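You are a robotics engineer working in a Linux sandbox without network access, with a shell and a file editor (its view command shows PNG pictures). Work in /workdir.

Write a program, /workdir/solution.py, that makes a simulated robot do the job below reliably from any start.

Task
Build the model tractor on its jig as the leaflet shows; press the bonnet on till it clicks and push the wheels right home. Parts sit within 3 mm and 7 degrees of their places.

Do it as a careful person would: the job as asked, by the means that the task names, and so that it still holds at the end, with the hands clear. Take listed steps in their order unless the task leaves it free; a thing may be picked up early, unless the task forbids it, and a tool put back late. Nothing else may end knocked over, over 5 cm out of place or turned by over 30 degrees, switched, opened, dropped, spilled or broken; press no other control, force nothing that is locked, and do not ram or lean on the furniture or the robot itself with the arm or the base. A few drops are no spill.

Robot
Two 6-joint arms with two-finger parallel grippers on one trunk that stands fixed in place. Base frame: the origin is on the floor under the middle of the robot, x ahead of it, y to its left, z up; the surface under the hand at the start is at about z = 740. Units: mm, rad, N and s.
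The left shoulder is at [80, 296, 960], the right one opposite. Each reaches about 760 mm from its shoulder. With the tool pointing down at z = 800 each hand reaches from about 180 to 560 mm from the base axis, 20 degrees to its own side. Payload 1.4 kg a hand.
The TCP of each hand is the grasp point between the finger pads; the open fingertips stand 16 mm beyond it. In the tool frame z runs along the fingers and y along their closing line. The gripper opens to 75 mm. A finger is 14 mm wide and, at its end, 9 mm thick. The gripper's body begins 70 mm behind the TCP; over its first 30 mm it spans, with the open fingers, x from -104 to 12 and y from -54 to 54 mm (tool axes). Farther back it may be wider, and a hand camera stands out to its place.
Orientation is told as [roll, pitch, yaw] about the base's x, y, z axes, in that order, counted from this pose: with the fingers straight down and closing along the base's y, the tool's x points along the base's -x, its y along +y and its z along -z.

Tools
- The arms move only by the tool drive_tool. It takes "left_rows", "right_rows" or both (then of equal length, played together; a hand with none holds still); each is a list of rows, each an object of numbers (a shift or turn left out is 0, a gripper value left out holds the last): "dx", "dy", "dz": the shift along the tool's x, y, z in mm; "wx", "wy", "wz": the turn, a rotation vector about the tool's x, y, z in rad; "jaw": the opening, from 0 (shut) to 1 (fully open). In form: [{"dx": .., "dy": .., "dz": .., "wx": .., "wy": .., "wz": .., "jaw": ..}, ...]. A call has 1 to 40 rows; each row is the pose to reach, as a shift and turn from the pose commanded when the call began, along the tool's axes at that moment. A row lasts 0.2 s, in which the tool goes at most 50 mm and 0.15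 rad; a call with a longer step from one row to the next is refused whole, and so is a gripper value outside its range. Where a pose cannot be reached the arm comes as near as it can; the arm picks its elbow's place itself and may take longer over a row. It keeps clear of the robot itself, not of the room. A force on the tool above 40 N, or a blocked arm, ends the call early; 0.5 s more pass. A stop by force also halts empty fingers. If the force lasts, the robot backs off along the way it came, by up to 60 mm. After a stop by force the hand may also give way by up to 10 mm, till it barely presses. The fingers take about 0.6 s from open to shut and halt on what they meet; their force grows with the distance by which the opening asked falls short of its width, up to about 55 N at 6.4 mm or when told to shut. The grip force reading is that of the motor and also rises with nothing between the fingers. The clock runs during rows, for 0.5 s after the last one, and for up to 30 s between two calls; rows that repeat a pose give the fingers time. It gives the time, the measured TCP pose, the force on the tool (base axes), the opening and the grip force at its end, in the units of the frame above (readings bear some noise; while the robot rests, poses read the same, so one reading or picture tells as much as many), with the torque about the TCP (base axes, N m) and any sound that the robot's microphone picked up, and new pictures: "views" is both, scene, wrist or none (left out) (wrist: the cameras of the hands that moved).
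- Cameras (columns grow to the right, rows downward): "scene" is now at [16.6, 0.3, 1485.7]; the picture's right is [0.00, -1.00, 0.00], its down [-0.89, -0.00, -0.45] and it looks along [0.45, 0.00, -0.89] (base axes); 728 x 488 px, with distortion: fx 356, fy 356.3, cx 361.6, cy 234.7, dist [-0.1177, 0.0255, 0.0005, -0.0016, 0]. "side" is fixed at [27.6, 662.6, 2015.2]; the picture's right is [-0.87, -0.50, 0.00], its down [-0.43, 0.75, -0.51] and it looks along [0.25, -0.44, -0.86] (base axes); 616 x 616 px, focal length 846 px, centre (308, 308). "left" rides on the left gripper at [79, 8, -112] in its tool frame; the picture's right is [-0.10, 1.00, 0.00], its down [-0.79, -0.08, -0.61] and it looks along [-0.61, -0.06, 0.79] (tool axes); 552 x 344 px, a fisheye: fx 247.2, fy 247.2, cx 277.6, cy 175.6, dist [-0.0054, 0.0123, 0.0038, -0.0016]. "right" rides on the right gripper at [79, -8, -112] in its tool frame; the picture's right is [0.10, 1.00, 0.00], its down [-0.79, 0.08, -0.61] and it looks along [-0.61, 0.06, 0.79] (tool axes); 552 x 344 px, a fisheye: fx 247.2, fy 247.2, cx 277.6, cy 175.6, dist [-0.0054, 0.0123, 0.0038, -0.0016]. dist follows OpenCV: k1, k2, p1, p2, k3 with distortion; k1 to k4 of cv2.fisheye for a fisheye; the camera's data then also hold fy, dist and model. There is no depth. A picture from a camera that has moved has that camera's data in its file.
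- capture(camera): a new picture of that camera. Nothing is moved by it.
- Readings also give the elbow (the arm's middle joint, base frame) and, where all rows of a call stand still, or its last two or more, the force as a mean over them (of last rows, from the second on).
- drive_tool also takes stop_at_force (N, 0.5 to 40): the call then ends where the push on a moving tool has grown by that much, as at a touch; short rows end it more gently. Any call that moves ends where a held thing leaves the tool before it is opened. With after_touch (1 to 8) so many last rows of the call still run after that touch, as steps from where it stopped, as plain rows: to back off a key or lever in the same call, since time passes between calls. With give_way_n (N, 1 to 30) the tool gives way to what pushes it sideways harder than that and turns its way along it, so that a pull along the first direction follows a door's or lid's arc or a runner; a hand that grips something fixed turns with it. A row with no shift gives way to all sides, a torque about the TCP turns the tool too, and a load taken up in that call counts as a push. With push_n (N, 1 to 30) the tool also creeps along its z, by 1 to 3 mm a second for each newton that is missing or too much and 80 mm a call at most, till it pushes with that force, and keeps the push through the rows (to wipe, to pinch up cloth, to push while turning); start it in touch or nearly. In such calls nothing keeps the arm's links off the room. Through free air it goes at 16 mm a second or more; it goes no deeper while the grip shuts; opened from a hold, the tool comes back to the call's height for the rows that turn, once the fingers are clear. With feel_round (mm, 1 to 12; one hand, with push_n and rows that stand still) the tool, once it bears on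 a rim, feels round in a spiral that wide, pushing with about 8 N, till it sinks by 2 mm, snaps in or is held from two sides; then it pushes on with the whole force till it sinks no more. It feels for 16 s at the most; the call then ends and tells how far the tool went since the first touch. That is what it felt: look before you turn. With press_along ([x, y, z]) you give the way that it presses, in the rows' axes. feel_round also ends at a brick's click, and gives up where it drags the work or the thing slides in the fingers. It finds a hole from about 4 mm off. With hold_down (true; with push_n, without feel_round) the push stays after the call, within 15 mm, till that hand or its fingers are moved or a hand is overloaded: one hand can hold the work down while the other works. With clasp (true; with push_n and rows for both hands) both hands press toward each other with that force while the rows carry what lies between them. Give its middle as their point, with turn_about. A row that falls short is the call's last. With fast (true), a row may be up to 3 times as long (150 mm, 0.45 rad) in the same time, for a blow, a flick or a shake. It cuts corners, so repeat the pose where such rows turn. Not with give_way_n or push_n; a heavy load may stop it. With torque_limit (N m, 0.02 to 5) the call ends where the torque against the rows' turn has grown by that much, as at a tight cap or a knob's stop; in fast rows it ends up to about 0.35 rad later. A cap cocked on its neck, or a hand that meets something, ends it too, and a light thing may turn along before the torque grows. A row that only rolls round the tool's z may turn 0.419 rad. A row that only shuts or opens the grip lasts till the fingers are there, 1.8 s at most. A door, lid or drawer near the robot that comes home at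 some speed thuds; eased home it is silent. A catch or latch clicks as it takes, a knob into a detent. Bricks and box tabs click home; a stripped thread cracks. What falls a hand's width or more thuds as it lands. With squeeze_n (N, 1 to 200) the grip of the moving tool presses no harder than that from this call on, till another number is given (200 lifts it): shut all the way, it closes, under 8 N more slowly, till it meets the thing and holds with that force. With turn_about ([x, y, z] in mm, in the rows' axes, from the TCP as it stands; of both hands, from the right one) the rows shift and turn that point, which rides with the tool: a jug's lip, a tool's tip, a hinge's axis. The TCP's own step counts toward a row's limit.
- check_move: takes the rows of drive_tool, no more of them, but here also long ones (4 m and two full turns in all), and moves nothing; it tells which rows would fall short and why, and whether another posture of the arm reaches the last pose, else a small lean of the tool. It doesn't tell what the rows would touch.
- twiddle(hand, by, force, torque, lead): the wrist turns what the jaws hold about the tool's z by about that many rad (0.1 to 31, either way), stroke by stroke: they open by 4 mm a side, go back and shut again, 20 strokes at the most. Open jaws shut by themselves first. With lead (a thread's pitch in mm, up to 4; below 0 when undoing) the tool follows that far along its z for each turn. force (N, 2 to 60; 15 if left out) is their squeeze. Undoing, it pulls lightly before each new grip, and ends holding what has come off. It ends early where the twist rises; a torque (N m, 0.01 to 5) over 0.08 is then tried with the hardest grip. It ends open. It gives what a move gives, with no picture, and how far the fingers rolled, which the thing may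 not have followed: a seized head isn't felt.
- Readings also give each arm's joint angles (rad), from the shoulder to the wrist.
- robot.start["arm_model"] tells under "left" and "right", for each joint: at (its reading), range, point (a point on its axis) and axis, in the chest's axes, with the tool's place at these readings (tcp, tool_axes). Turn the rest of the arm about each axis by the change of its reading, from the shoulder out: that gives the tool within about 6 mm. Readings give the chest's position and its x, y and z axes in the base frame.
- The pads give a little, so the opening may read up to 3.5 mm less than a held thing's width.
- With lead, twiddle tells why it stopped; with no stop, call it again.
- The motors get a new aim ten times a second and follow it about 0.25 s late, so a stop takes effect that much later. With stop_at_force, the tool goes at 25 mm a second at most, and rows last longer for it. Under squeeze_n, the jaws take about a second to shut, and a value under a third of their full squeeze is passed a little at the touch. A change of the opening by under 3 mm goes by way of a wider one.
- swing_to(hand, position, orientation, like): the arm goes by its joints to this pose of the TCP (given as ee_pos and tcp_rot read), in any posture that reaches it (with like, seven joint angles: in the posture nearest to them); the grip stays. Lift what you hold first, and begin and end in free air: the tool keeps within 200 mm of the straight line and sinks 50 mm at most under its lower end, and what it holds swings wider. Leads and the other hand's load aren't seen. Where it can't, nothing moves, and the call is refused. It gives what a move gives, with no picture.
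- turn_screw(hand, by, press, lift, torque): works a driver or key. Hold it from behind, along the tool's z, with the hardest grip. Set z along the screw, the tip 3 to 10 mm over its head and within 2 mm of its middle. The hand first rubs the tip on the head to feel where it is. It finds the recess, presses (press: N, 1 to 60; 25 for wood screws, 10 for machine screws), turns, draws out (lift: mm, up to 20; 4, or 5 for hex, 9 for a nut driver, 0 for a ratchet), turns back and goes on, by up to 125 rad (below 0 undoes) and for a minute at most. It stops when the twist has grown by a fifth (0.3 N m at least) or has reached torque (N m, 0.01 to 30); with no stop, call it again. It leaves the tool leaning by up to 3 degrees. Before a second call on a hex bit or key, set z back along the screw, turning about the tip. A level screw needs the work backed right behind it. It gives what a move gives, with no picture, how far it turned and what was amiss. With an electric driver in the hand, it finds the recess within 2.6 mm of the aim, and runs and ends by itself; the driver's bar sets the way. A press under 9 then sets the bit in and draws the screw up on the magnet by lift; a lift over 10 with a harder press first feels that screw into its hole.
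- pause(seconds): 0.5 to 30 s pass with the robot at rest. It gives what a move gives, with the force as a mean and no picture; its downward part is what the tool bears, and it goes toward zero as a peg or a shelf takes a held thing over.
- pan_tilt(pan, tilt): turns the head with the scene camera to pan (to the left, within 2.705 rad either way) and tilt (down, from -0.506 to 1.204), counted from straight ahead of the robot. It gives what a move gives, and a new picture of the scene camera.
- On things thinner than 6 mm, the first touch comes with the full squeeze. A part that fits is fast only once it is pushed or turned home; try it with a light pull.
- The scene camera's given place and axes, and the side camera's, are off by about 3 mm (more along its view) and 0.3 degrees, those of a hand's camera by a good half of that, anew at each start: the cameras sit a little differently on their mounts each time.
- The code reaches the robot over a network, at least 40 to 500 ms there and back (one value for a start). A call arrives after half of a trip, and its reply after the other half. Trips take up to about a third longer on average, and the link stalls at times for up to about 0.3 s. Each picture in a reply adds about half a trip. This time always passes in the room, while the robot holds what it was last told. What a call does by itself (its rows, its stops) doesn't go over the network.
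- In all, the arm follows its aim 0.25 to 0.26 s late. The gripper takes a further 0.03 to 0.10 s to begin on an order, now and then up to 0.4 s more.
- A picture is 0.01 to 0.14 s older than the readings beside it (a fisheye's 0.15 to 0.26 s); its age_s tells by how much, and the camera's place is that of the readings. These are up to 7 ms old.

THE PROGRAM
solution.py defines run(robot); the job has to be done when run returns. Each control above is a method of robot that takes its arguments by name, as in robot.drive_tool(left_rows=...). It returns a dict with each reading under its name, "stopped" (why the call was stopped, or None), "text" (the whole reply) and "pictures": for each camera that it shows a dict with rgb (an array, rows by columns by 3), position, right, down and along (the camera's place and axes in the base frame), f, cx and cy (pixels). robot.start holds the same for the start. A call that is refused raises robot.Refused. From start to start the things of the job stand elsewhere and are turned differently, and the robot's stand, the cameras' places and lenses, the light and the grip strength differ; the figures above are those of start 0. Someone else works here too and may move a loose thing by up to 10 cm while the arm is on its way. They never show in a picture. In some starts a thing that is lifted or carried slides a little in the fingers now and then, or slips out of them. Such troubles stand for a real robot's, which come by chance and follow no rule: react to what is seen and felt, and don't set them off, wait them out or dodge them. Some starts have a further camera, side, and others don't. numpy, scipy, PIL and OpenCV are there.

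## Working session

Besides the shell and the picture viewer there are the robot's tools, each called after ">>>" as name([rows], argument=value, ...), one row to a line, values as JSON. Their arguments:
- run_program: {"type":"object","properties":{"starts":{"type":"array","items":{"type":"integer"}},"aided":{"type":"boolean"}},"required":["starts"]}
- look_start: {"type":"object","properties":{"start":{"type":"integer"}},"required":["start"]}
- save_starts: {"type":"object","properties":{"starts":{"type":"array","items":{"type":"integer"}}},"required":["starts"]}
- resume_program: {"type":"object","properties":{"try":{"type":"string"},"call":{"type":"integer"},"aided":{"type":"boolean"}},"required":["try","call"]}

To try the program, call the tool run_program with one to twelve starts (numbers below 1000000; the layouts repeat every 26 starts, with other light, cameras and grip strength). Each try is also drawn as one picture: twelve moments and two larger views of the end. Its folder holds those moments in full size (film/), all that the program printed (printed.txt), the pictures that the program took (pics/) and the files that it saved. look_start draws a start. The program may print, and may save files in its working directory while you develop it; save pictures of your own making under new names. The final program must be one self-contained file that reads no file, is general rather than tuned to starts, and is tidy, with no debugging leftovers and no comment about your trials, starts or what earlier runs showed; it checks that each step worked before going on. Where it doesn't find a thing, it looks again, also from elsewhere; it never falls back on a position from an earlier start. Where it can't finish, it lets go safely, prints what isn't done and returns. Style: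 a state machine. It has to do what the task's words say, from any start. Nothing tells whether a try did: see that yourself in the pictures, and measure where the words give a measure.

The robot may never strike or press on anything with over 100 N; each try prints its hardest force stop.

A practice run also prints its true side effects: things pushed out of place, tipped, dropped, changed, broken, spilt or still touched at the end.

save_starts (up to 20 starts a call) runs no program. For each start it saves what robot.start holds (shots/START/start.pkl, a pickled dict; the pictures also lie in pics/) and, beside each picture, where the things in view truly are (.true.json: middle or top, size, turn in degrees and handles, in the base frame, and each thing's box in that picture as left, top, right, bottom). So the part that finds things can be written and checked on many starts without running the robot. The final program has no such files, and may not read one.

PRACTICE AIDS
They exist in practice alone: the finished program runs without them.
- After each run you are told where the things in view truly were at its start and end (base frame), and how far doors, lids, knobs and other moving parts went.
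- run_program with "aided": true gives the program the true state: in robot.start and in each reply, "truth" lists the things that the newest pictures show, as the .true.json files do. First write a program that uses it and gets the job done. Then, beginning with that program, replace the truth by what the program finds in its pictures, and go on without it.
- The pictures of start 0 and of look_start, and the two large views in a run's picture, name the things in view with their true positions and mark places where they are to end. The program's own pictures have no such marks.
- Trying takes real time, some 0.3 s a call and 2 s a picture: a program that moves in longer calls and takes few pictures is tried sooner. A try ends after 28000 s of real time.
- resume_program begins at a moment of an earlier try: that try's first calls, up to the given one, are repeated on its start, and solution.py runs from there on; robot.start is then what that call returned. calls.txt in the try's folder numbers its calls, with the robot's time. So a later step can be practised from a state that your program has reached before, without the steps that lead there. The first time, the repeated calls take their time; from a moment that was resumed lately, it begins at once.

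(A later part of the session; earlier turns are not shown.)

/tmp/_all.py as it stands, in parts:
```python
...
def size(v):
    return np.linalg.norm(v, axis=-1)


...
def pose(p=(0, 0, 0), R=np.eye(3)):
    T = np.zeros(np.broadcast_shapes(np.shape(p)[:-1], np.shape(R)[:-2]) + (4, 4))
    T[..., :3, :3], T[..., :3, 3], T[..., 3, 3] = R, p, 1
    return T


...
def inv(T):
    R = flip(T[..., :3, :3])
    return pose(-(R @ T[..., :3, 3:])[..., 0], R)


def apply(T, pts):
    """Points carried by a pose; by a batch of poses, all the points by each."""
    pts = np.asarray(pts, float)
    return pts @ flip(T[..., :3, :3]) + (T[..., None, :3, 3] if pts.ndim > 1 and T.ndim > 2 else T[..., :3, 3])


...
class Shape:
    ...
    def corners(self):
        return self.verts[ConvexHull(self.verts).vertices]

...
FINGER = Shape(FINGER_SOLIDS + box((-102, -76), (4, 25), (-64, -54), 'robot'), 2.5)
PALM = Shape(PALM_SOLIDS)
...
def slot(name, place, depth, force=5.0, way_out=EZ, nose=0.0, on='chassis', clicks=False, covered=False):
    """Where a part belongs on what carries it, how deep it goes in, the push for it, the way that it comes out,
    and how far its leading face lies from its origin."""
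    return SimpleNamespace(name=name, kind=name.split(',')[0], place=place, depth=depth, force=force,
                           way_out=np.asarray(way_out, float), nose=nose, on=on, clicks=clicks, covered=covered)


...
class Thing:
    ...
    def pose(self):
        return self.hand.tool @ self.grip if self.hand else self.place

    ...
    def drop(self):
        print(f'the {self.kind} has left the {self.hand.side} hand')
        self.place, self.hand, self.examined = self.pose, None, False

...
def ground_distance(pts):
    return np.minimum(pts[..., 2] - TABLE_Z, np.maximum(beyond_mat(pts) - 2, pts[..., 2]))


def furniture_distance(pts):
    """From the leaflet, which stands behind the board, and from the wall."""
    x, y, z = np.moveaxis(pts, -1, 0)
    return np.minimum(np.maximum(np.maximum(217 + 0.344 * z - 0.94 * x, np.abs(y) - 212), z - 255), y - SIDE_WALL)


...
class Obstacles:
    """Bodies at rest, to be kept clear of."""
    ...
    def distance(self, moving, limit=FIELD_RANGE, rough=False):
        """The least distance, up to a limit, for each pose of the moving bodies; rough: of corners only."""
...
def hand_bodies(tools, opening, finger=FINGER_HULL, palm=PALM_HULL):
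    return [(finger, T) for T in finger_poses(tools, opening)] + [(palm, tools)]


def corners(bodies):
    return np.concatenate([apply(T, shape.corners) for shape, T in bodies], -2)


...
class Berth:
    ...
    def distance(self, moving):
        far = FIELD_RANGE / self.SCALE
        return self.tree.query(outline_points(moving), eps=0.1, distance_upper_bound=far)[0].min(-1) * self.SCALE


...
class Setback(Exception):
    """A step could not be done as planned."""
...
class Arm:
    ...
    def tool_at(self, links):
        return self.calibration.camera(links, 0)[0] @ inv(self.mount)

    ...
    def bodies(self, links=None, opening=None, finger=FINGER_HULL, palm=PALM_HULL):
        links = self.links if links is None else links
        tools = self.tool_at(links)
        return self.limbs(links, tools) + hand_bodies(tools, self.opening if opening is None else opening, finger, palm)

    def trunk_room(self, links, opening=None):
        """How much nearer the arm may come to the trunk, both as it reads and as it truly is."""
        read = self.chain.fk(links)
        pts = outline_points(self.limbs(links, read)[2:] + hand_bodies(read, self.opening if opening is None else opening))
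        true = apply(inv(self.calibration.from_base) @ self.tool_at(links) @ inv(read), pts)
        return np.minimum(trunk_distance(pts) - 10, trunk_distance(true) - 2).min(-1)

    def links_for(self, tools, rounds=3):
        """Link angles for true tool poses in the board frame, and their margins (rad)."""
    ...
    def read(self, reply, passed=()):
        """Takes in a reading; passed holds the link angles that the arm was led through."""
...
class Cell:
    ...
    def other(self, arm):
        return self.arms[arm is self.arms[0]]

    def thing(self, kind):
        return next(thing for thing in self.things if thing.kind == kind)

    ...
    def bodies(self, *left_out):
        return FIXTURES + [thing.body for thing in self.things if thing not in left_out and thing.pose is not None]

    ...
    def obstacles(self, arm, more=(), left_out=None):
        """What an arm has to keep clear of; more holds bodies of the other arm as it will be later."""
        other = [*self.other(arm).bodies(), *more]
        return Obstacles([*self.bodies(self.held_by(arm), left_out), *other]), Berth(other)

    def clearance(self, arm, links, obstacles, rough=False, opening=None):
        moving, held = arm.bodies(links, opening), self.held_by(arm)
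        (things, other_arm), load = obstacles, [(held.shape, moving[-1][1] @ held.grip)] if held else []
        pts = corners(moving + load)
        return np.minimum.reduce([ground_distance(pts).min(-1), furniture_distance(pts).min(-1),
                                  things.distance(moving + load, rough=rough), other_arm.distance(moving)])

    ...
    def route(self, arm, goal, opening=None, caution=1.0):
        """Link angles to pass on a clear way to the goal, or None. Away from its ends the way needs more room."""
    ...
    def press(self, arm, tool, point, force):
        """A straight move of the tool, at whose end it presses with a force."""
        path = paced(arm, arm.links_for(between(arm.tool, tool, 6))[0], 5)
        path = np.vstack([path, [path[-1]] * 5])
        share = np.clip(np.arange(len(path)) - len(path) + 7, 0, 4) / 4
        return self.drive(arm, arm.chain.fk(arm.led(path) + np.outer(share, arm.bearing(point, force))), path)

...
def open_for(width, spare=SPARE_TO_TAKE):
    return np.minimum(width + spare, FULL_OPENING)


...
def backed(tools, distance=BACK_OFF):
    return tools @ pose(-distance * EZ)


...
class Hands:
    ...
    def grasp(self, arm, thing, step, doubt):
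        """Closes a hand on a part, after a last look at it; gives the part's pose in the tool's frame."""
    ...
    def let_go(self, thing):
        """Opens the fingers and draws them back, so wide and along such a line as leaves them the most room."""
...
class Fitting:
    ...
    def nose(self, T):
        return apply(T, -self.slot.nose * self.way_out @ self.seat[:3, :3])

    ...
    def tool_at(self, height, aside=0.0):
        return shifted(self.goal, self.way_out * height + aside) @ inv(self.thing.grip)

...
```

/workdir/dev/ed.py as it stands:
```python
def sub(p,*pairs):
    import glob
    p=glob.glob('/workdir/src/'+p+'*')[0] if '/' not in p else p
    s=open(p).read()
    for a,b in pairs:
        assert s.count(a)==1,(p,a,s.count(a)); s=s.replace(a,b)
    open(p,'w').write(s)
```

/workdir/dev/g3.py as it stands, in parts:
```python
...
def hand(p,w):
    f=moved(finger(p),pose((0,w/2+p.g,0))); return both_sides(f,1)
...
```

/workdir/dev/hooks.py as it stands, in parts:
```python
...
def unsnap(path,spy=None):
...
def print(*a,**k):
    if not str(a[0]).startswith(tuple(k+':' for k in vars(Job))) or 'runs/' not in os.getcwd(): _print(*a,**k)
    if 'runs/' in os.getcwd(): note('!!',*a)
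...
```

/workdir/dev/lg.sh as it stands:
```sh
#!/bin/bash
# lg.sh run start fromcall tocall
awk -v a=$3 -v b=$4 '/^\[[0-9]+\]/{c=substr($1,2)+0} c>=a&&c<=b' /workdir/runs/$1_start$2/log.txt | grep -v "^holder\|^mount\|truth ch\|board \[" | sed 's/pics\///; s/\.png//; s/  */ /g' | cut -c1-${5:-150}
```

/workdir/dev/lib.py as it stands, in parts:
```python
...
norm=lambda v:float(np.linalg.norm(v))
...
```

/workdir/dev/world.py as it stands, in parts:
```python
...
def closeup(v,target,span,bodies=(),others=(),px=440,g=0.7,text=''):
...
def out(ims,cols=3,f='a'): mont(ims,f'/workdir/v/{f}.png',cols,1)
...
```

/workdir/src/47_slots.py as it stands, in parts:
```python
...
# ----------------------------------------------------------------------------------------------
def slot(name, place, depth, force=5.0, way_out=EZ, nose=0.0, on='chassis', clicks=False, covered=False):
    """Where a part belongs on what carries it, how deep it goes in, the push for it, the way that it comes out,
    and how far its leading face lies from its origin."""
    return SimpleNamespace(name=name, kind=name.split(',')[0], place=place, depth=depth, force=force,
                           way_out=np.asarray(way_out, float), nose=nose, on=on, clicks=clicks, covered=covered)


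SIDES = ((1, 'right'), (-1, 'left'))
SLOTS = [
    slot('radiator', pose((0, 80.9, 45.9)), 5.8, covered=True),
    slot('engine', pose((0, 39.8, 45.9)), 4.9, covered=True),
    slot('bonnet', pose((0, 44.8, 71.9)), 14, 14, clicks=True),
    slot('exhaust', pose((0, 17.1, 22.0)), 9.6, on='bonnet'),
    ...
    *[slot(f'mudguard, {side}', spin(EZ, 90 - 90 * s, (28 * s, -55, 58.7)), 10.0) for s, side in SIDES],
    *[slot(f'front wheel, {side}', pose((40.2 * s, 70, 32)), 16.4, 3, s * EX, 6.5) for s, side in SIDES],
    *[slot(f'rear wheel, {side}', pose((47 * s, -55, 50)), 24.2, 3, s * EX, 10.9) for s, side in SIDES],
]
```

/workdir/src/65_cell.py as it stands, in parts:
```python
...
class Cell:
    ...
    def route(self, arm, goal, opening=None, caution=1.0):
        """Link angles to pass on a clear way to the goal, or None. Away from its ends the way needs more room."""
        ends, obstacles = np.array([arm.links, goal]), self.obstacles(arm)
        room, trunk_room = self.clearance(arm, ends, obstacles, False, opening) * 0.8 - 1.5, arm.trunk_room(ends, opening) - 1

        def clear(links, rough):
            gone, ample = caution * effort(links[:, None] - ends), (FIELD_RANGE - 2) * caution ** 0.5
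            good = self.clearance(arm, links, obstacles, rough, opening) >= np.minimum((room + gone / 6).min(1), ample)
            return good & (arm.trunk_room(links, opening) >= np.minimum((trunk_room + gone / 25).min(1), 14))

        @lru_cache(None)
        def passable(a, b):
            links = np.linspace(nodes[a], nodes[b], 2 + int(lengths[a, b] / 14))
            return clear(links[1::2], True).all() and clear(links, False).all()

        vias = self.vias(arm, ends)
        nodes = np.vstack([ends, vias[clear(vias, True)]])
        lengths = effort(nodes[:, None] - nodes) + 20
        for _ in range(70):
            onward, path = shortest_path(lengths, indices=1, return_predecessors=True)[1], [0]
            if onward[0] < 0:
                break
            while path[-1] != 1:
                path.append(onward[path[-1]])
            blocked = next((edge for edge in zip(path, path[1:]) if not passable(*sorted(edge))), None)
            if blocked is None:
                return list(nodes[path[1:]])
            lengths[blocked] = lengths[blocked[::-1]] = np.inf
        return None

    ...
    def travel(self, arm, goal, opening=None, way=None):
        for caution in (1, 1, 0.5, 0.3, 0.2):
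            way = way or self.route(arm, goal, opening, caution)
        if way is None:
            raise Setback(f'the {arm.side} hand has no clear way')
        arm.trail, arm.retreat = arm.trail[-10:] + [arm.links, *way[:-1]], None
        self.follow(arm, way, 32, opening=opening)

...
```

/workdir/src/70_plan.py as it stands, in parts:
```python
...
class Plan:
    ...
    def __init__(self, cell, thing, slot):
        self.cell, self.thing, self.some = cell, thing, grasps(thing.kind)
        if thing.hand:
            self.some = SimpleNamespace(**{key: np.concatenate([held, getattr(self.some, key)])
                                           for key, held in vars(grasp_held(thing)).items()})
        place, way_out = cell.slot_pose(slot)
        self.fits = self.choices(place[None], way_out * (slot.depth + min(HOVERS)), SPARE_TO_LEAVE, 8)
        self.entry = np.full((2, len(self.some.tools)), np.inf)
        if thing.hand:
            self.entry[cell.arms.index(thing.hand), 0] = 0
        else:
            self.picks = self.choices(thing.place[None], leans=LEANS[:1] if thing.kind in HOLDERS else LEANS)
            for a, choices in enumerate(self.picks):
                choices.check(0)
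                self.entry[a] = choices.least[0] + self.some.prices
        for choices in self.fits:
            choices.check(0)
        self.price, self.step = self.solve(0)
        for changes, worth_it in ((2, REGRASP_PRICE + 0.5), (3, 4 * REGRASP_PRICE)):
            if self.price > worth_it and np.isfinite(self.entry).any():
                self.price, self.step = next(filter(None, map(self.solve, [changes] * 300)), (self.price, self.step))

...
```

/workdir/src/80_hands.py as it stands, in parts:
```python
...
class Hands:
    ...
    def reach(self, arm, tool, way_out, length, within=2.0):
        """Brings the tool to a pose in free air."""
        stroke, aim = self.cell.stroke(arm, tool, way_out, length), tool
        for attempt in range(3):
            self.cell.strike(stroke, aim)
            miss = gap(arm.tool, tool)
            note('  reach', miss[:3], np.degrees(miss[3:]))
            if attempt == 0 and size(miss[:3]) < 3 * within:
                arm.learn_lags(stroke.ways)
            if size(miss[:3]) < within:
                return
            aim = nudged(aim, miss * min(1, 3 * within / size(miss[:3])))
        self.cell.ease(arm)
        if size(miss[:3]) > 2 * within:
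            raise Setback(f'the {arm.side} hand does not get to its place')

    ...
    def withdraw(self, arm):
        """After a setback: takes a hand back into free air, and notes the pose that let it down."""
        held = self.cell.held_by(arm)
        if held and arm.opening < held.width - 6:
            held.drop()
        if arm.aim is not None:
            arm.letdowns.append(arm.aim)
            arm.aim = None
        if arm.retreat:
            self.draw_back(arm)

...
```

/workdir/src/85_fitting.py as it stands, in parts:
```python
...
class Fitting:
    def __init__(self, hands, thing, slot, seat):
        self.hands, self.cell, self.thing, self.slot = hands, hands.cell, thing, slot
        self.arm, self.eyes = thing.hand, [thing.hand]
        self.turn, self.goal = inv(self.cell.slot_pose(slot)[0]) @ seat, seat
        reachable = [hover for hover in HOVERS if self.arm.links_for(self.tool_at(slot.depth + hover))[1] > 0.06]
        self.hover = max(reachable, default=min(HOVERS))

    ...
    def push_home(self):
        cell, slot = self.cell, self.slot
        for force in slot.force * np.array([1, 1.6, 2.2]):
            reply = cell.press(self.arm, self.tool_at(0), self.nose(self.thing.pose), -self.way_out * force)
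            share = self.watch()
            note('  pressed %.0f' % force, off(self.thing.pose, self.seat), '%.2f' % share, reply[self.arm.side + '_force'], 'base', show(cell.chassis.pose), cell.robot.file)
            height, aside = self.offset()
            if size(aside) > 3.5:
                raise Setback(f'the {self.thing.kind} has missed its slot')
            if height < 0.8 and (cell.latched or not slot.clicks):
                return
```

```bash
cd /workdir; bash dev/lg.sh 032 19 425 470 170; cat > dev/t3.py <<'EOF'
exec(open('/workdir/dev/world.py').read())
j=unsnap(f'/workdir/runs/032_start19/snap_0437_take*.pkl')[0]; c=j.cell; p=j.part; st=j.step; a=st.arm
tool=p.pose@st.grasp@st.lean; print(np.round(tool,2),st.width,st.opening, ground_distance(corners(hand_bodies(tool,st.opening,FINGER,PALM))).min())
l=a.links_for(tool)[0]; print([round(float(ground_distance(corners([b])).min()),1) for b in a.bodies(l,st.opening)], a.trunk_room(l), a.links_for(tool)[1], Obstacles(c.bodies(p)).distance(hand_bodies(tool[None],st.opening)),Obstacles([p.body]).distance(hand_bodies(tool[None],st.opening)))
j=unsnap(sorted(glob.glob(f'/workdir/runs/032_start19/snap_04[45]*_rec*.pkl'))[0])[0]; c=j.cell; a=c.arms[0]; p=j.part
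print([v.trust for v in c.views[-4:]],np.round(a.tool,2), a.opening)
out([cv2.resize(v.rgb[:,:,::-1],None,fx=1.5,fy=1.5) for v in c.views[-1:]]+[closeup(c.views[-1],p.middle,120,[p.body],px=516)],2)
EOF
OMP_NUM_THREADS=1 python3 dev/t3.py; grep -h "  reach" runs/032_*/log.txt | python3 -c "
import sys,re,numpy as np
a=np.array([[float(x) for x in re.findall(r'-?\d+\.?\d*',l)[:3]] for l in sys.stdin]); print(len(a),np.percentile(np.linalg.norm(a,axis=1),[25,50,75,90,97]),a.mean(0))"
```

```text
[437] take mudguard, left
 refit (-0.4 -0.2 0.0|-0.2 0.1 -0.0) 0.62 145 487_left
 reach [ 1.9 -3.9 -4.6] [ 0.7 -0.5 -0.4]
 reach [-1.3 -2.2 -3.9] [ 0.3 0.2 -0.6]
 reach [-0.4 -1.5 -4. ] [ 0.7 -0. -0. ]
!! take: the left hand does not get to its place
[448] recover mudguard, left
[451] choose mudguard, left
[454] examine mudguard, left
 identify mudguard mudguard q0.92 e0.77 (-42.0 194.1 2.2|-68.5 -69.4 -69.0)
 plan 2.2 take/left insert/left
[460] take mudguard, left
 refit (-0.1 0.0 0.1|0.1 0.3 0.1) 0.82 131 511_left
 reach [ 1.5 -1. 2.4] [-0.1 -0.2 -0.1]
 reach [ 0.4 0.4 -0.3] [-0.1 -0.2 -0.1]
 width 63.0 of 63.8 (0.6 0.5 0.5|-0.0 0.1 -0.0)
 grip (0.7 -0.2 -2.6|-0.2 1.7 -0.0) [78.9 77.8 75.8 78.9] 153 519_left
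 plan 0.6 insert/left
[[  0.   -1.    0.  -42.4]
 [ -0.8  -0.   -0.6 225.8]
 [  0.6  -0.   -0.8  18.8]
 [  0.    0.    0.    1. ]] 63.8 75.0 4.0130004503526955
[356.8, 304.2, 251.6, 199.0, 146.5, 70.6, 1.8, 2.1, 10.5] 133.2000702426985 0.5402794266769226 [22.] [5.3]
[1.0, 1.0, 1.0, 1.0] [[  0.   -1.    0.  -42.1]
 [ -0.8  -0.   -0.7 227.4]
 [  0.7  -0.   -0.8  22.4]
 [  0.    0.    0.    1. ]] 74.5
228 [1.18743421 1.92483371 2.83593008 4.34692034 5.86361698] [-0.02236842 -0.0872807  -0.30614035]
```

View /workdir/v/a.png

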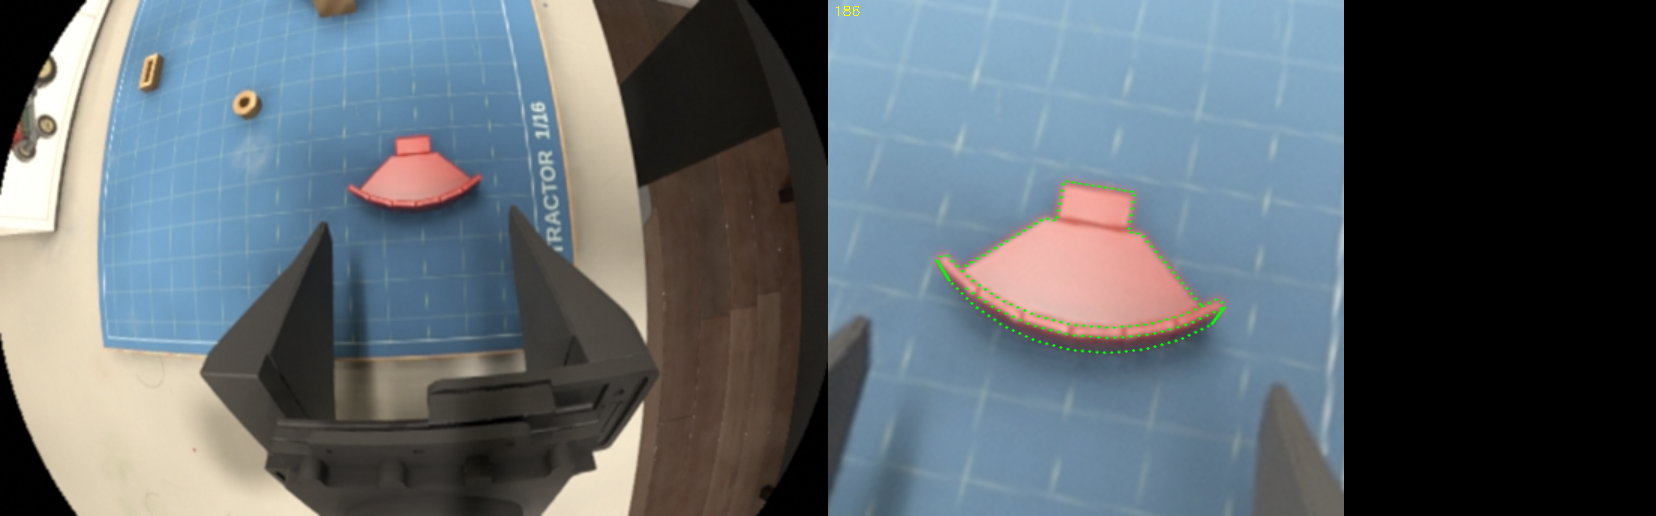

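```bash
cd /workdir; cat > dev/t5.py <<'EOF'
exec(open('/workdir/dev/world.py').read())
import re
rows=[]
cv2.imread=lambda f: np.zeros((344,552,3),np.uint8)
for d in sorted(glob.glob('/workdir/runs/03[02]_start*')):
    T=open(d+'/log.txt').read()
    for m in re.finditer(r'\[(\d+)\] take (.*)\n((?:[^\[].*\n)+)',T):
        R=[[float(x) for x in re.findall(r'-?\d+\.?\d*',l)[:6]] for l in m[3].split('\n') if l.startswith('  reach')]
        if not R: continue
        try: j=unsnap(f'{d}/snap_{int(m[1]):04d}_take.pkl')[0]
        except Exception as e: continue
        p=j.part; st=j.step; tool=st.place@st.grasp@st.lean
        pts=corners(hand_bodies(tool,getattr(st,'opening',open_for(st.width)),FINGER,PALM)); loc=apply(inv(tool),pts); g=ground_distance(pts)
        tip=g[loc[:,2]>-20].min(); rear=g[loc[:,2]<-50].min()
        if min(tip,rear)<9: rows.append((rear,tip,d.split('/')[-1],m[1],p.kind,[r[2] for r in R],loc[np.where(loc[:,2]<-50,g,99).argmin()]))
for r in sorted(rows,key=lambda r:r[0]):
    if r[0]<12: print('%.1f %.1f'%r[:2],*r[2:])
print()
for r in sorted(rows,key=lambda r:r[1]):
    if r[0]>=12 and r[1]<3.5: print('%.1f %.1f'%r[:2],*r[2:-1])
EOF
OMP_NUM_THREADS=1 timeout 550 python3 dev/t5.py
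```

```text
4.8 4.0 032_start19 437 mudguard [-4.6, -3.9, -4.0] [-102.    62.5  -54. ]
6.5 5.1 032_start18 309 seat [-0.4, -0.6] [-102.   -34.4  -54. ]Traceback (most recent call last):
  File "/workdir/dev/t5.py", line 18, in <module>
    print()
    ~~~~~^^
  File "hooks.py", line 67, in print
IndexError: tuple index out of range
```

```bash
cd /workdir; sed -i 's/^print()$/print("--")/; s/if min(tip,rear)<9/if min(tip,rear-15)<9/; s/if r\[0\]<12/if r[0]<24/' dev/t5.py; OMP_NUM_THREADS=1 timeout 550 python3 dev/t5.py
```

```text
4.8 4.0 032_start19 437 mudguard [-4.6, -3.9, -4.0] [-102.    62.5  -54. ]
6.5 5.1 032_start18 309 seat [-0.4, -0.6] [-102.   -34.4  -54. ]
12.2 21.8 032_start3 864 front wheel [-9.6, -6.1, 7.7] [-102.   38.  -54.]
15.3 4.1 032_start10 490 mudguard [0.8] [-102.    62.5  -54. ]
16.3 2.5 032_start6 317 seat [-1.7, -1.4, -1.3] [-102.    45.6  -54. ]
17.1 3.0 032_start24 275 seat [-0.7, -0.6] [-102.    45.5  -54. ]
23.4 39.8 032_start24 707 rear wheel [0.3] [-102.   -42.2  -54. ]
--
67.1 1.2 032_start24 147 bonnet [0.6]
69.0 1.2 030_start10 427 mudguard [-3.4, -1.0, -0.3]
70.2 1.3 032_start23 151 bonnet [0.8, 0.6]
61.5 1.4 032_start3 404 steering wheel [-3.9, -3.3, -3.1]
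70.4 1.4 032_start19 157 bonnet [0.3]
70.6 1.5 030_start1 156 bonnet [-1.2, -0.7]
52.0 1.6 032_start3 268 bonnet [-1.5, -1.6]
52.4 1.7 030_start18 151 bonnet [-1.1]
70.6 2.1 032_start25 144 bonnet [-1.3, -0.4]
43.9 2.3 030_start1 528 front wheel [-3.1, -2.9, -2.6]
60.7 2.4 030_start10 87 engine [-1.2, 0.4]
60.7 2.4 032_start10 115 engine [-1.3]
71.4 2.5 030_start3 146 bonnet [-1.4, -1.0]
16.3 2.5 032_start6 317 seat [-1.7, -1.4, -1.3]
71.1 2.5 030_start6 141 bonnet [-0.9, -0.2]
71.1 2.6 032_start6 155 bonnet [0.3, -0.7]
17.1 3.0 032_start24 275 seat [-0.7, -0.6]
52.5 3.1 032_start18 351 steering wheel [0.7]
56.6 3.1 030_start18 315 steering wheel [2.0, 1.1]
52.5 3.1 032_start6 395 steering wheel [-0.2, 1.9, -1.5]
42.0 3.1 032_start23 584 mudguard [-0.6]
60.7 3.2 032_start19 301 steering wheel [1.1]
42.9 3.2 032_start10 332 steering wheel [1.3]
52.7 3.2 032_start24 333 steering wheel [-1.0]
56.9 3.3 030_start1 284 steering wheel [-2.1, 0.1]
63.8 3.3 030_start19 531 mudguard [-4.4, -0.1]
57.0 3.4 030_start6 305 steering wheel [-0.1]
57.0 3.4 030_start18 442 mudguard [-5.2, -0.1]
```

```bash
cd /workdir; cat > /tmp/e1.py <<'EOF'
exec(open('dev/ed.py').read())
sub('70_',('[changes] * 300','[changes] * 700'))
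sub('80_',
('miss * min(1, 3 * within / size(miss[:3])))','miss * min(0.6 if attempt else 1, 3 * within / size(miss[:3])))'),
('''            held.drop()
        if arm.aim''','''            held.drop()
        elif held and held.kind == 'bonnet' and self.cell.latched:
            self.let_go(held)
        if arm.aim'''),
('''"""After a setback: takes a hand back into free air, and notes the pose that let it down."""''',
 '''"""After a setback: takes a hand back into free air, and notes the pose that let it down.
        A bonnet that has clicked is let go, or it would lift the tractor."""'''))
sub('47_',
('depth, force=5.0, way_out','depth, forces=(5, 8, 11), way_out'),
('the push for it,','the pushes to try,'),
('depth=depth, force=force,','depth=depth, forces=forces,'),
('14, 14, clicks','14, (14, 22, 31), clicks'),
('16.4, 3, s','16.4, AXLE_PUSHES, s'),('24.2, 3, s','24.2, AXLE_PUSHES, s'),
("SIDES = ((1, 'right'), (-1, 'left'))\n","SIDES = ((1, 'right'), (-1, 'left'))\nAXLE_PUSHES = (3, 3.5, 4)  # a harder push from the side would shove the chassis off its jig\n"))
sub('85_',
('''        cell, slot = self.cell, self.slot
        for force in slot.force * np.array([1, 1.6, 2.2]):
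            reply = cell.press(self.arm, self.tool_at(0), self.nose(self.thing.pose), -self.way_out * force)''',
'''        cell, slot, correction = self.cell, self.slot, np.zeros(3)
        for force in slot.forces:
            reply = cell.press(self.arm, self.tool_at(0, correction), self.nose(self.thing.pose), -self.way_out * force)'''),
('''            if size(aside) > 3.5:
                raise Setback(f'the {self.thing.kind} has missed its slot')
            if height < 0.8 and (cell.latched or not slot.clicks):
                return
''','''            if size(aside) > 3.5:
                raise Setback(f'the {self.thing.kind} has missed its slot')
            if height < 0.8 and (cell.latched or not slot.clicks):
                return
            correction -= 0.8 * aside
'''),
("        self.arm, self.eyes = thing.hand, [thing.hand]\n","        self.arm, self.eyes, self.base_share = thing.hand, [thing.hand], 1.0\n"))
EOF
python3 /tmp/e1.py; cat > dev/s1.py <<'EOF'
exec(open('/workdir/dev/world.py').read())
for arg in sys.argv[1:]:
    run,s,f=arg.split(':')
    j=unsnap(f'/workdir/runs/{run}_start{s}/snap_{f}*.pkl')[0]; c=j.cell; st=j.step; p=j.part
    def tell(a,goal,op=None):
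        ob=c.obstacles(a); ends=np.array([a.links,goal]); mv=a.bodies(ends,op); pts=corners(mv)
        print(s,f,a.side,'clear',c.clearance(a,ends,ob,False,op),'things',ob[0].distance(mv),'berth',ob[1].distance(mv),'furn',furniture_distance(pts).min(-1),'ground',ground_distance(pts).min(-1),'trunk',a.trunk_room(ends,op),[c.route(a,goal,op,k) is not None for k in (1,1,0.5,0.3,0.2)],np.round(ends,2),np.round(a.tool_at(goal)[:3],2).tolist())
    if st.kind=='hand_over':
        g=st.arm; t=c.other(g); t.q=t.home.copy(); goal=g.links_for(st.tool)[0]; tell(g,goal); g.q=goal
        tell(t,t.links_for(backed(p.pose@st.grasp))[0],open_for(st.width))
    else:
        a=p.hand; o=c.other(a); o.q=o.home.copy(); F=Fitting(j.hands,p,j.todo[0],st.place); tell(a,a.links_for(F.tool_at(F.slot.depth+F.hover))[0])
        print('load',Obstacles(c.bodies(p)).distance([(p.shape,np.array([p.pose,F.tool_at(F.slot.depth+F.hover)@p.grip]))]),ground_distance(corners([p.body])).min())
EOF
OMP_NUM_THREADS=1 timeout 550 python3 dev/s1.py 032:3:0694_ins 032:10:0612_ins 032:23:0702_ins; bash dev/lg.sh 032 10 595 630;bash dev/lg.sh 032 23 690 720
```

```text
3 0694_ins left clear [9.7 8.5] things [22.  14.7] berth [inf inf] furn [ 79.2 277.2] ground [30.5 21.7] trunk [207.7  52.9] [False, False, False, False, False] [[ 0.7  1.2  0.8  0.3  0.8 -0.6]
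 [ 0.6  0.4  2.6 -0.6  0.8 -0.7]] [[-0.01, 1.0, 0.02, -77.98], [0.5, 0.02, -0.86, 90.48], [-0.87, 0.0, -0.5, 48.8]]
load [ 9.7 20.5] 15.448894593141166
10 0612_ins right clear [14.4  8.5] things [15.4 22. ] berth [inf inf] furn [ 95.7 290.4] ground [27.6 16. ] trunk [176.4  53.3] [False, False, False, False, False] [[ 0.1  0.8  1.7 -0.1  1.8 -0.1]
 [ 1.   0.7  1.7  0.3  2.3  0.8]] [[-0.7, -0.01, 0.71, -84.78], [-0.19, 0.97, -0.17, 70.53], [-0.69, -0.26, -0.68, 39.99]]
load [14.4 20.5] 20.13179898814504
23 0702_ins right clear [17.8  8.6] things [17.8 22. ] berth [inf inf] furn [ 92.1 287.6] ground [30.3 20.3] trunk [132.2  10. ] [False, False, False, False, False] [[ 0.1  0.6  2.  -0.4  1.5  0.2]
 [ 1.   0.5  2.3 -0.2  2.2  0.7]] [[-0.63, -0.01, 0.77, -80.86], [-0.01, 1.0, 0.01, 69.88], [-0.77, 0.0, -0.63, 35.82]]
load [20.6 20.5] 26.59319335462364
[597] examine front wheel, left
 identify front wheel front wheel q0.66 e0.76 (135.1 -229.9 23.8|90.0 0.4 -0.1)
 plan 0.9 take/right insert/right
[603] take front wheel, left
 refit (0.0 -0.2 0.1|0.0 0.0 0.0) 0.60 11 655_right
 reach [ 0.1 -0.1 0.5] [-0. -0.3 -0.1]
 width 46.5 of 47.0 (-0.7 0.1 1.0|-0.0 0.2 -0.0)
 grip (0.0 0.7 0.5|0.1 0.3 -0.0) [53.1 57.3 0. 53.1] 19 661_right
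 plan 0.1 insert/right
[612] insert front wheel, left
!! insert: the right hand has no clear way
[612] recover front wheel, left
 grip (0.2 -0.1 -0.4|-0.0 -0.5 -0.0) [63.8 63.9 0. 64.1] 25 662_right
 plan 0.8 insert/right
[616] insert front wheel, left
 grip (-1.6 -0.6 -0.3|-0.0 0.1 -0.1) [66.3 66.1 66.2 65.5] 222 671_left
[622] enter front wheel, left
 hover [-22.5 -0.3 -0.8|-0.2 0.0 -0.2] 0.62 bias [-0.9 -0.2 -1. ] [-0.2 -0. -0.1] base 0.63 (0.1 -0.2 0.1|0.1 0.0 0.4) 2
 peck [ 0. 0. -0.] -3.5 [ 0. -0.1 -0.8] [-12.9 -0.1 -0.8|0.0 0.2 0.3] 0.63 0.62 679_left
[630] push_home front wheel, left
 pressed 3 [-0.3 -0.1 0.1|-0.0 -0.2 0.8] 0.59 [-6.5, -4.4, 2.3] base (0.3 -0.1 0.1|0.1 -0.0 -0.3) 683_left
[691] take front wheel, left
 refit (-0.0 0.1 0.1|-0.1 -0.3 -0.0) 0.71 147 749_right
 reach [ 1.2 -2.5 0.6] [-0.2 -0.3 -0.2]
 reach [-1. 0.2 0.1] [-0.1 0.1 0. ]
 width 46.5 of 47.0 (-0.9 1.1 1.3|-0.3 0.0 0.0)
 grip (0.3 0.0 -0.1|-0.0 -0.6 0.0) [66. 66.3 23.8 66. ] 159 757_right
 plan 0.3 insert/right
[702] insert front wheel, left
!! insert: the right hand has no clear way
[702] recover front wheel, left
 grip (0.1 0.0 0.0|-0.0 -0.0 -0.0) [66.8 66.5 23.6 65.9] 171 758_right
 plan 0.5 insert/right
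[706] insert front wheel, left
 SHORT row 26: the arm would meet the other arm; short by 13.0 mm and 0.035 rad; another posture of the arm reaches t
 grip (-0.1 0.0 -0.1|-0.0 -0.3 -0.0) [60. 60.3 16.3 60. ] 171 765_right
[710] enter front wheel, left
 hover [-23.3 2.0 -1.1|1.0 0.3 0.7] 0.62 bias [-1.7 2.3 -1. ] [1. 0.3 0.8] base 0.63 (0.4 0.6 -0.1|0.1 -0.0 0.2) 1
 peck [0. 0. 0.] -4.2 [ 0. -0.4 -0.1] [-12.2 -0.4 -0.2|-0.1 -0.2 0.1] 0.64 0.66 771_right
[716] push_home front wheel, left
 pressed 3 [-0.0 0.1 -0.4|-0.1 0.1 0.1] 0.62 [-6.8, -5.1, 1.3] base (0.1 0.5 0.0|-0.0 0.0 0.0) 774_right
[719] release front wheel, left
 leaves 3.5 -0.8 [-0.5 1.6 1.6 2.4 4.5 7.2 10.8 15.3]
 seating front wheel, left [-0.7 -0.4 -0.4|0.8 -0.0 -0.9] 0.70 184 779_right
```

```bash
cd /workdir; sed -i 's/        for _ in range(70):/        for _ in range(int(70 \/ caution ** 1.5)):/' src/65_cell.py; time OMP_NUM_THREADS=1 timeout 550 python3 dev/s1.py 032:3:0694_ins 032:10:0612_ins 032:23:0702_ins | grep -o "\[[TF].*e\]"
```

```text
[False, False, True, True, True]
[False, False, True, True, True]
[False, False, True, True, True]
real	0m17.473s
user	0m17.162s
sys	0m0.296s
```

```bash
cd /workdir; sed -i 's/        for _ in range(int(70 \/ caution \*\* 1.5)):/        for _ in range(300):/; s/for caution in (1, 1, 0.5, 0.3, 0.2):/for caution in (1, 1, 0.5, 0.25):/' src/65_cell.py; bash dev/lg.sh 032 3 90 240 140; echo ====; bash dev/lg.sh 032 18 245 310 140
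```

```text
[95] take engine
 refit (-0.1 -0.1 0.6|0.7 0.2 -0.2) 0.58 105 119_left
 reach [ 0.4 -0.1 0.8] [ 0. -0.1 -0.2]
 width 20.5 of 21.8 (-0.9 1.2 0.1|-0.2 -0.1 -0.2)
 grip (0.1 -0.4 1.6|0.9 0.0 0.1) [48.9 48.6 20.5 48.9] 84 126_left
 plan 0.2 insert/left
[104] insert engine
 grip (-0.0 -0.3 0.2|-0.7 -0.1 -0.1) [41.5 41.8 22.4 42.1] 65 129_left
[107] enter engine
 hover [1.0 0.5 10.5|0.0 -0.1 0.5] 0.36 bias [0.5 0.3 0.5] [ 0.3 -0.3 0.3] base 0.56 (0.1 0.4 0.0|-0.0 -0.0 -0.5) 1
 grip (0.5 0.0 0.2|0.0 0.2 0.1) [32.8 32.1 13. 32.9] 23 136_left
!! enter: the engine is not in the hand as it should be
[113] recover engine
 grip (-0.2 0.6 0.2|0.3 0.0 0.1) [39.7 39.4 19.4 39. ] 65 139_left
 finds (0.8 -2.4 -1.1|-0.4 -3.0 2.9) 0.52 54 139_left
 plan 2.7 insert/left
[119] insert engine
 grip (0.5 2.3 0.7|0.7 0.0 -0.4) [56.4 56.1 56.2 56.4] 137 150_right
[125] enter engine
 hover [-0.1 1.2 9.9|-0.5 -0.1 0.4] 0.51 bias [ 0. 1.1 -0. ] [-0.2 -0.2 0.2] base 0.61 (-0.4 0.5 0.1|0.0 -0.0 -0.1) 2
 peck [ 0. 0. -0.] 0.8 [-0.5 0.3 -0. ] [-0.5 0.3 5.7|-0.0 0.4 0.2] 0.56 0.61 158_right
 wiggle -0.8 [1.1 0.8 0. ] 0.52 0.61 (0.0 -0.1 0.1|0.0 -0.1 -0.6)
 peck [ 0.1 -0.1 0. ] 0.8 [-0.3 0.2 -0. ] [-0.3 0.2 5.7|-0.2 0.3 0.2] 0.53 0.61 167_right
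 wiggle -1.0 [1. 0.9 0. ] 0.52 0.62 (-0.0 -0.1 0.0|0.0 -0.1 -0.7)
 peck [ 0.3 -0.3 0. ] 1.4 [ 0.6 -0.1 0. ] [0.6 -0.1 6.3|0.0 0.4 -0.2] 0.51 0.62 176_right
 wiggle -0.3 [0.6 0.8 0. ] 0.53 0.61 (-0.0 -0.1 0.1|0.0 -0.1 -0.7)
 peck [ 0. -0.6 -0. ] 1.8 [ 0.2 -0.7 0. ] [0.2 -0.7 6.7|-0.2 -0.1 -0.3] 0.52 0.62 184_right
 wiggle 0.0 [0.3 0.5 0. ] 0.55 0.62 (-0.0 -0.1 0.0|0.0 -0.0 -0.6)
 peck [0.4 0.7 0. ] 0.9 [-0.1 0.9 -0. ] [-0.1 0.9 5.8|0.0 0.4 -0.0] 0.56 0.61 193_right
 wiggle -0.6 [0.7 0.8 0. ] 0.54 0.62 (0.0 -0.1 0.1|0.0 -0.1 -0.7)
 leaning 0.42 0.45 (1.0 -0.0 1.5|0.3 -0.4 -0.6)
 peck [-0.6 -0.7 -0. ] 6.2 [ 0.3 -1.9 0. ] [0.3 -1.9 11.1|-0.4 -0.1 0.2] 0.41 0.42 202_right
 leaning 0.41 0.44 (1.1 -0.4 1.8|0.4 -0.5 -0.7)
 wiggle 5.7 [ 0.4 -3.7 -0. ] 0.44 0.41 (0.5 -0.8 0.2|0.0 -0.0 -0.7)
 leaning 0.41 0.46 (1.9 -0.5 1.6|0.3 -1.6 -0.6)
 peck [-0.7 -0.6 -0. ] 5.5 [-0.3 0.3 0. ] [-0.3 0.3 10.4|0.4 -0.1 0.1] 0.50 0.41 210_right
 leaning 0.40 0.60 (3.5 0.4 3.5|1.3 -4.3 -0.8)
 wiggle -0.2 [0. 1.1 0. ] 0.53 0.60 (3.5 0.4 3.5|1.3 -4.3 -0.8)
 leaning 0.34 0.62 (9.7 -0.2 3.9|0.0 -11.6 -0.9)
 peck [-0.7 -0.7 -0. ] 3.1 [-0.6 -0.6 -0.1] [-2.2 -0.6 7.8|-0.3 12.1 0.5] 0.44 0.62 219_right
 leaning 0.34 0.62 (9.5 -0.2 3.9|0.0 -11.6 -0.9)
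 peck [1. 0.4 0. ] 3.8 [ 1.1 -1.5 0.2] [-0.7 -1.5 8.8|-0.2 12.1 0.7] 0.51 0.62 223_right
 leaning 0.33 0.61 (10.2 -0.1 4.2|-0.1 -12.4 -0.7)
 peck [1. 0.4 0. ] 4.1 [ 5.6 -1.3 1.2] [3.6 -1.2 10.0|0.1 12.4 0.5] 0.58 0.61 227_right
!! enter: the engine does not go in
[197] recover engine
 grip (0.1 -0.8 0.2|-0.9 0.0 -0.2) [45.1 43.7 17.9 40.4] 59 231_left
 plan 5.2 insert/left
 plan 3.5 put_down/left insert/right
[205] put_down engine
 grip (-0.5 -0.3 -1.2|1.5 -0.0 0.1) [51.3 52. 50.2 51.9] 79 239_left
 down (2.0 -1.9 -1.6|0.3 0.6 -0.6)
 leaves 26.0 0.0 [ 4.6 9.8 12.3 12.4 13.5 16. 17.1 19.9]
 identify engine engine q0.69 e0.50 (-88.1 142.3 0.2|-0.2 -0.3 -1.6)
 plan 0.2 take/right insert/right
[220] take engine
 refit (0.1 -0.1 0.4|0.2 0.5 -0.7) 0.65 112 258_right
 reach [-2. -0.2 -2. ] [0.1 0.4 0.1]
 reach [0.3 1. 0.9] [-0.3 -0.1 -0. ]
 width 21.0 of 21.8 (0.7 0.3 0.6|-0.2 -0.3 0.2)
 grip (0.0 0.3 0.4|0.8 -0.1 -0.0) [51.9 50.3 46.2 51.9] 96 266_right
 plan 0.2 insert/right
[233] insert engine
 leaning 0.33 0.62 (10.0 -0.3 4.2|0.0 -12.3 -0.6)
 grip (-0.2 -0.8 -0.1|-0.8 -0.2 -0.2) [48.1 47.8 47.5 48. ] 168 273_left
[239] enter engine
 leaning 0.24 0.62 (9.8 -0.3 4.2|-0.0 -12.2 -0.6)
 hover [-2.8 2.7 10.9|0.1 -0.4 0.2] 0.37 bias [-1. 2.7 1.6] [ 0.2 -0.2 0.2] base 0.62 (9.8 -0.3 4.2|-0.0 -12.2 -0.6) 2
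 leaning 0.24 0.61 (9.3 -0.3 3.9|0.0 -11.8 -0.4)
 peck [-0. 0. 0.] -3.3 [ 1. -0.4 0.2] [0.7 -0.4 1.7|-0.0 -0.1 0.1] 0.37 0.61 281_left
====
[246] examine seat
 identify seat seat q0.95 e0.76 (-31.6 301.6 0.3|-0.3 -0.0 63.6)
 plan 1.1 take/left insert/left
[252] take seat
 refit (0.0 -0.5 0.2|-0.8 -0.4 0.2) 0.74 112 290_left
 reach [ 4.2 -0.2 1.2] [-0.1 -0.4 0.2]
 reach [-0.9 -0.3 1.3] [ 0.1 -0.3 -0. ]
 width 25.4 of 25.4 (-0.3 -1.6 1.6|0.1 0.1 0.0)
 grip (0.8 -1.2 1.4|-0.2 -2.6 -0.0) [47.2 46.2 16.9 47.2] 110 299_left
 plan 0.1 insert/left
[263] insert seat
 grip (-0.2 1.8 -5.0|0.2 2.9 0.0) [29.3 30.2 28.6 32.8] 156 306_right
!! insert: the seat is not in the hand as it should be
[269] recover seat
 grip (-0.2 2.1 -2.1|0.1 2.6 0.0) [17.2 19.2 20.5 22. ] 107 307_left
 finds (-1.7 -6.6 -0.1|-17.2 -5.1 -4.3) 0.34 104 307_left
[275] put_down seat
 grip (-0.8 -0.1 -1.4|0.2 -0.2 0.1) [18.2 15.8 15.9 17.6] 105 315_left
!! put_down: the seat is not in the hand as it should be
[278] recover seat
 grip (-0.7 1.7 -1.8|0.1 2.8 0.0) [17.2 15.8 16. 18.3] 108 316_left
 finds (-0.7 -1.5 -2.3|-16.5 1.0 1.2) 0.34 106 316_left
[282] put_down seat
 grip (-0.5 0.3 -1.6|0.1 -0.2 0.1) [18.5 18.8 19.6 18.3] 105 323_left
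!! put_down: the seat is not in the hand as it should be
[286] recover seat
 grip (-0.8 1.6 -1.8|0.1 3.3 0.0) [18.3 19.6 18.8 19.7] 106 324_left
 finds (0.0 -5.0 -1.6|-22.8 -1.3 4.2) 0.49 110 324_left
[291] put_down seat
 grip (0.8 -0.1 -0.3|-0.2 0.3 0.3) [55.8 56. 55.3 55.8] 109 331_left
 down (-0.4 2.1 -1.1|-0.5 -0.3 -0.1)
 leaves 19.0 0.0 [-0.4 4.8 9.9 10.2 10.6 12.9 15.5 18. ]
 identify seat seat q0.81 e0.67 (-76.8 175.1 14.1|-101.1 42.2 100.2)
[306] choose seat
 plan 5.5 take/left insert/left
 plan 5.5 take/left insert/left
[309] take seat
 refit (-0.1 -0.2 -0.1|0.5 -1.4 0.1) 0.69 129 350_left
 reach [ 3.9 -1.5 -0.4] [ 0.2 -0.8 -0.3]
 reach [ 0.1 -0.9 -0.6] [-0.1 0.2 -0.2]
 width 4.2 of 4.8 (1.3 -0.5 -0.1|0.2 0.5 0.3)
 grip (0.4 -0.2 0.4|-0.2 -1.7 -0.1) [62.1 62. 60.2 62.1] 89 358_left
 plan 1.4 insert/left
```

```bash
cd /workdir; cat > dev/t6.py <<'EOF'
exec(open('/workdir/dev/world.py').read())
j=unsnap(f'/workdir/runs/032_start3/snap_0197_rec*.pkl')[0]; c=j.cell; p=j.part
V=c.views[-34:]; print(len(c.views),[v.trust for v in V]); print(np.round(p.hand.tool,2),p.width)
ims=[]
for i in (4,5,6,7,22,23,24,25,26,27,28,29):
    ims.append(closeup(V[i],np.array([0,40,55.]),110,[],[],px=400,g=0.55,text=str(i)))
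out(ims,4)
EOF
OMP_NUM_THREADS=1 python3 dev/t6.py; grep -n "leaning\|^\[.*insert" runs/032_start3/log.txt | awk '/insert/{print; n=0} /leaning/{if(n++<1)print}' | cut -c1-100 | head -30
```

```text
40 [1.0, 1.0, 1.0, 1.0, 1.0, 1.0, 1.0, 1.0, 1.0, 1.0, 1.0, 1.0, 1.0, 1.0, 1.0, 1.0, 1.0, 1.0, 1.0, 1.0, 1.0, 1.0, 1.0, 1.0, 1.0, 1.0, 1.0, 1.0, 1.0, 1.0, 1.0, 1.0, 1.0, 1.0]
[[ 0.   1.  -0.1  4.1]
 [ 0.9 -0.1 -0.5 41.5]
 [-0.5 -0.1 -0.9 80.8]
 [ 0.   0.   0.   1. ]] 21.8
24:[56] insert radiator
29:  leaning 0.41 0.52 (2.9 0.8 1.8|-0.9 -1.5 0.8)
49:[104] insert engine
60:[119] insert engine
74:  leaning 0.42 0.45 (1.0 -0.0 1.5|0.3 -0.4 -0.6)
107:[233] insert engine
108:  leaning 0.33 0.62 (10.0 -0.3 4.2|0.0 -12.3 -0.6)
136:[279] insert bonnet
137:  leaning 0.28 0.55 (10.1 -0.8 4.7|-0.3 -12.7 -0.2)
163:[317] insert exhaust
188:[367] insert seat
189:  leaning 0.30 0.65 (10.3 0.2 4.7|-0.1 -12.7 -1.0)
232:[438] insert steering wheel
233:  leaning 0.22 0.48 (10.7 0.7 4.9|-0.2 -12.9 -0.6)
284:[521] insert mudguard, right
285:  leaning 0.26 0.46 (10.7 -0.0 4.5|-0.0 -12.5 -0.7)
327:[598] insert mudguard, left
332:  leaning 0.52 0.55 (1.5 0.2 1.0|0.0 -2.8 0.2)
353:[642] insert front wheel, right
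354:  leaning 0.54 0.55 (0.2 -0.0 0.3|0.1 -0.1 0.2)
382:[694] insert front wheel, left
389:[698] insert front wheel, left
390:  leaning 0.49 0.48 (-0.4 -0.2 0.3|-0.1 0.6 0.6)
409:[732] insert front wheel, left
412:  leaning 0.14 0.15 (1.7 -0.1 1.1|0.0 -4.0 0.3)
419:[746] insert front wheel, left
420:  leaning 0.02 0.09 (-7.9 0.3 5.2|-0.1 15.8 -0.0)
435:[768] insert front wheel, left
436:  leaning 0.09 0.13 (6.8 -0.0 5.1|0.1 -17.1 0.1)
443:[783] insert front wheel, left
```

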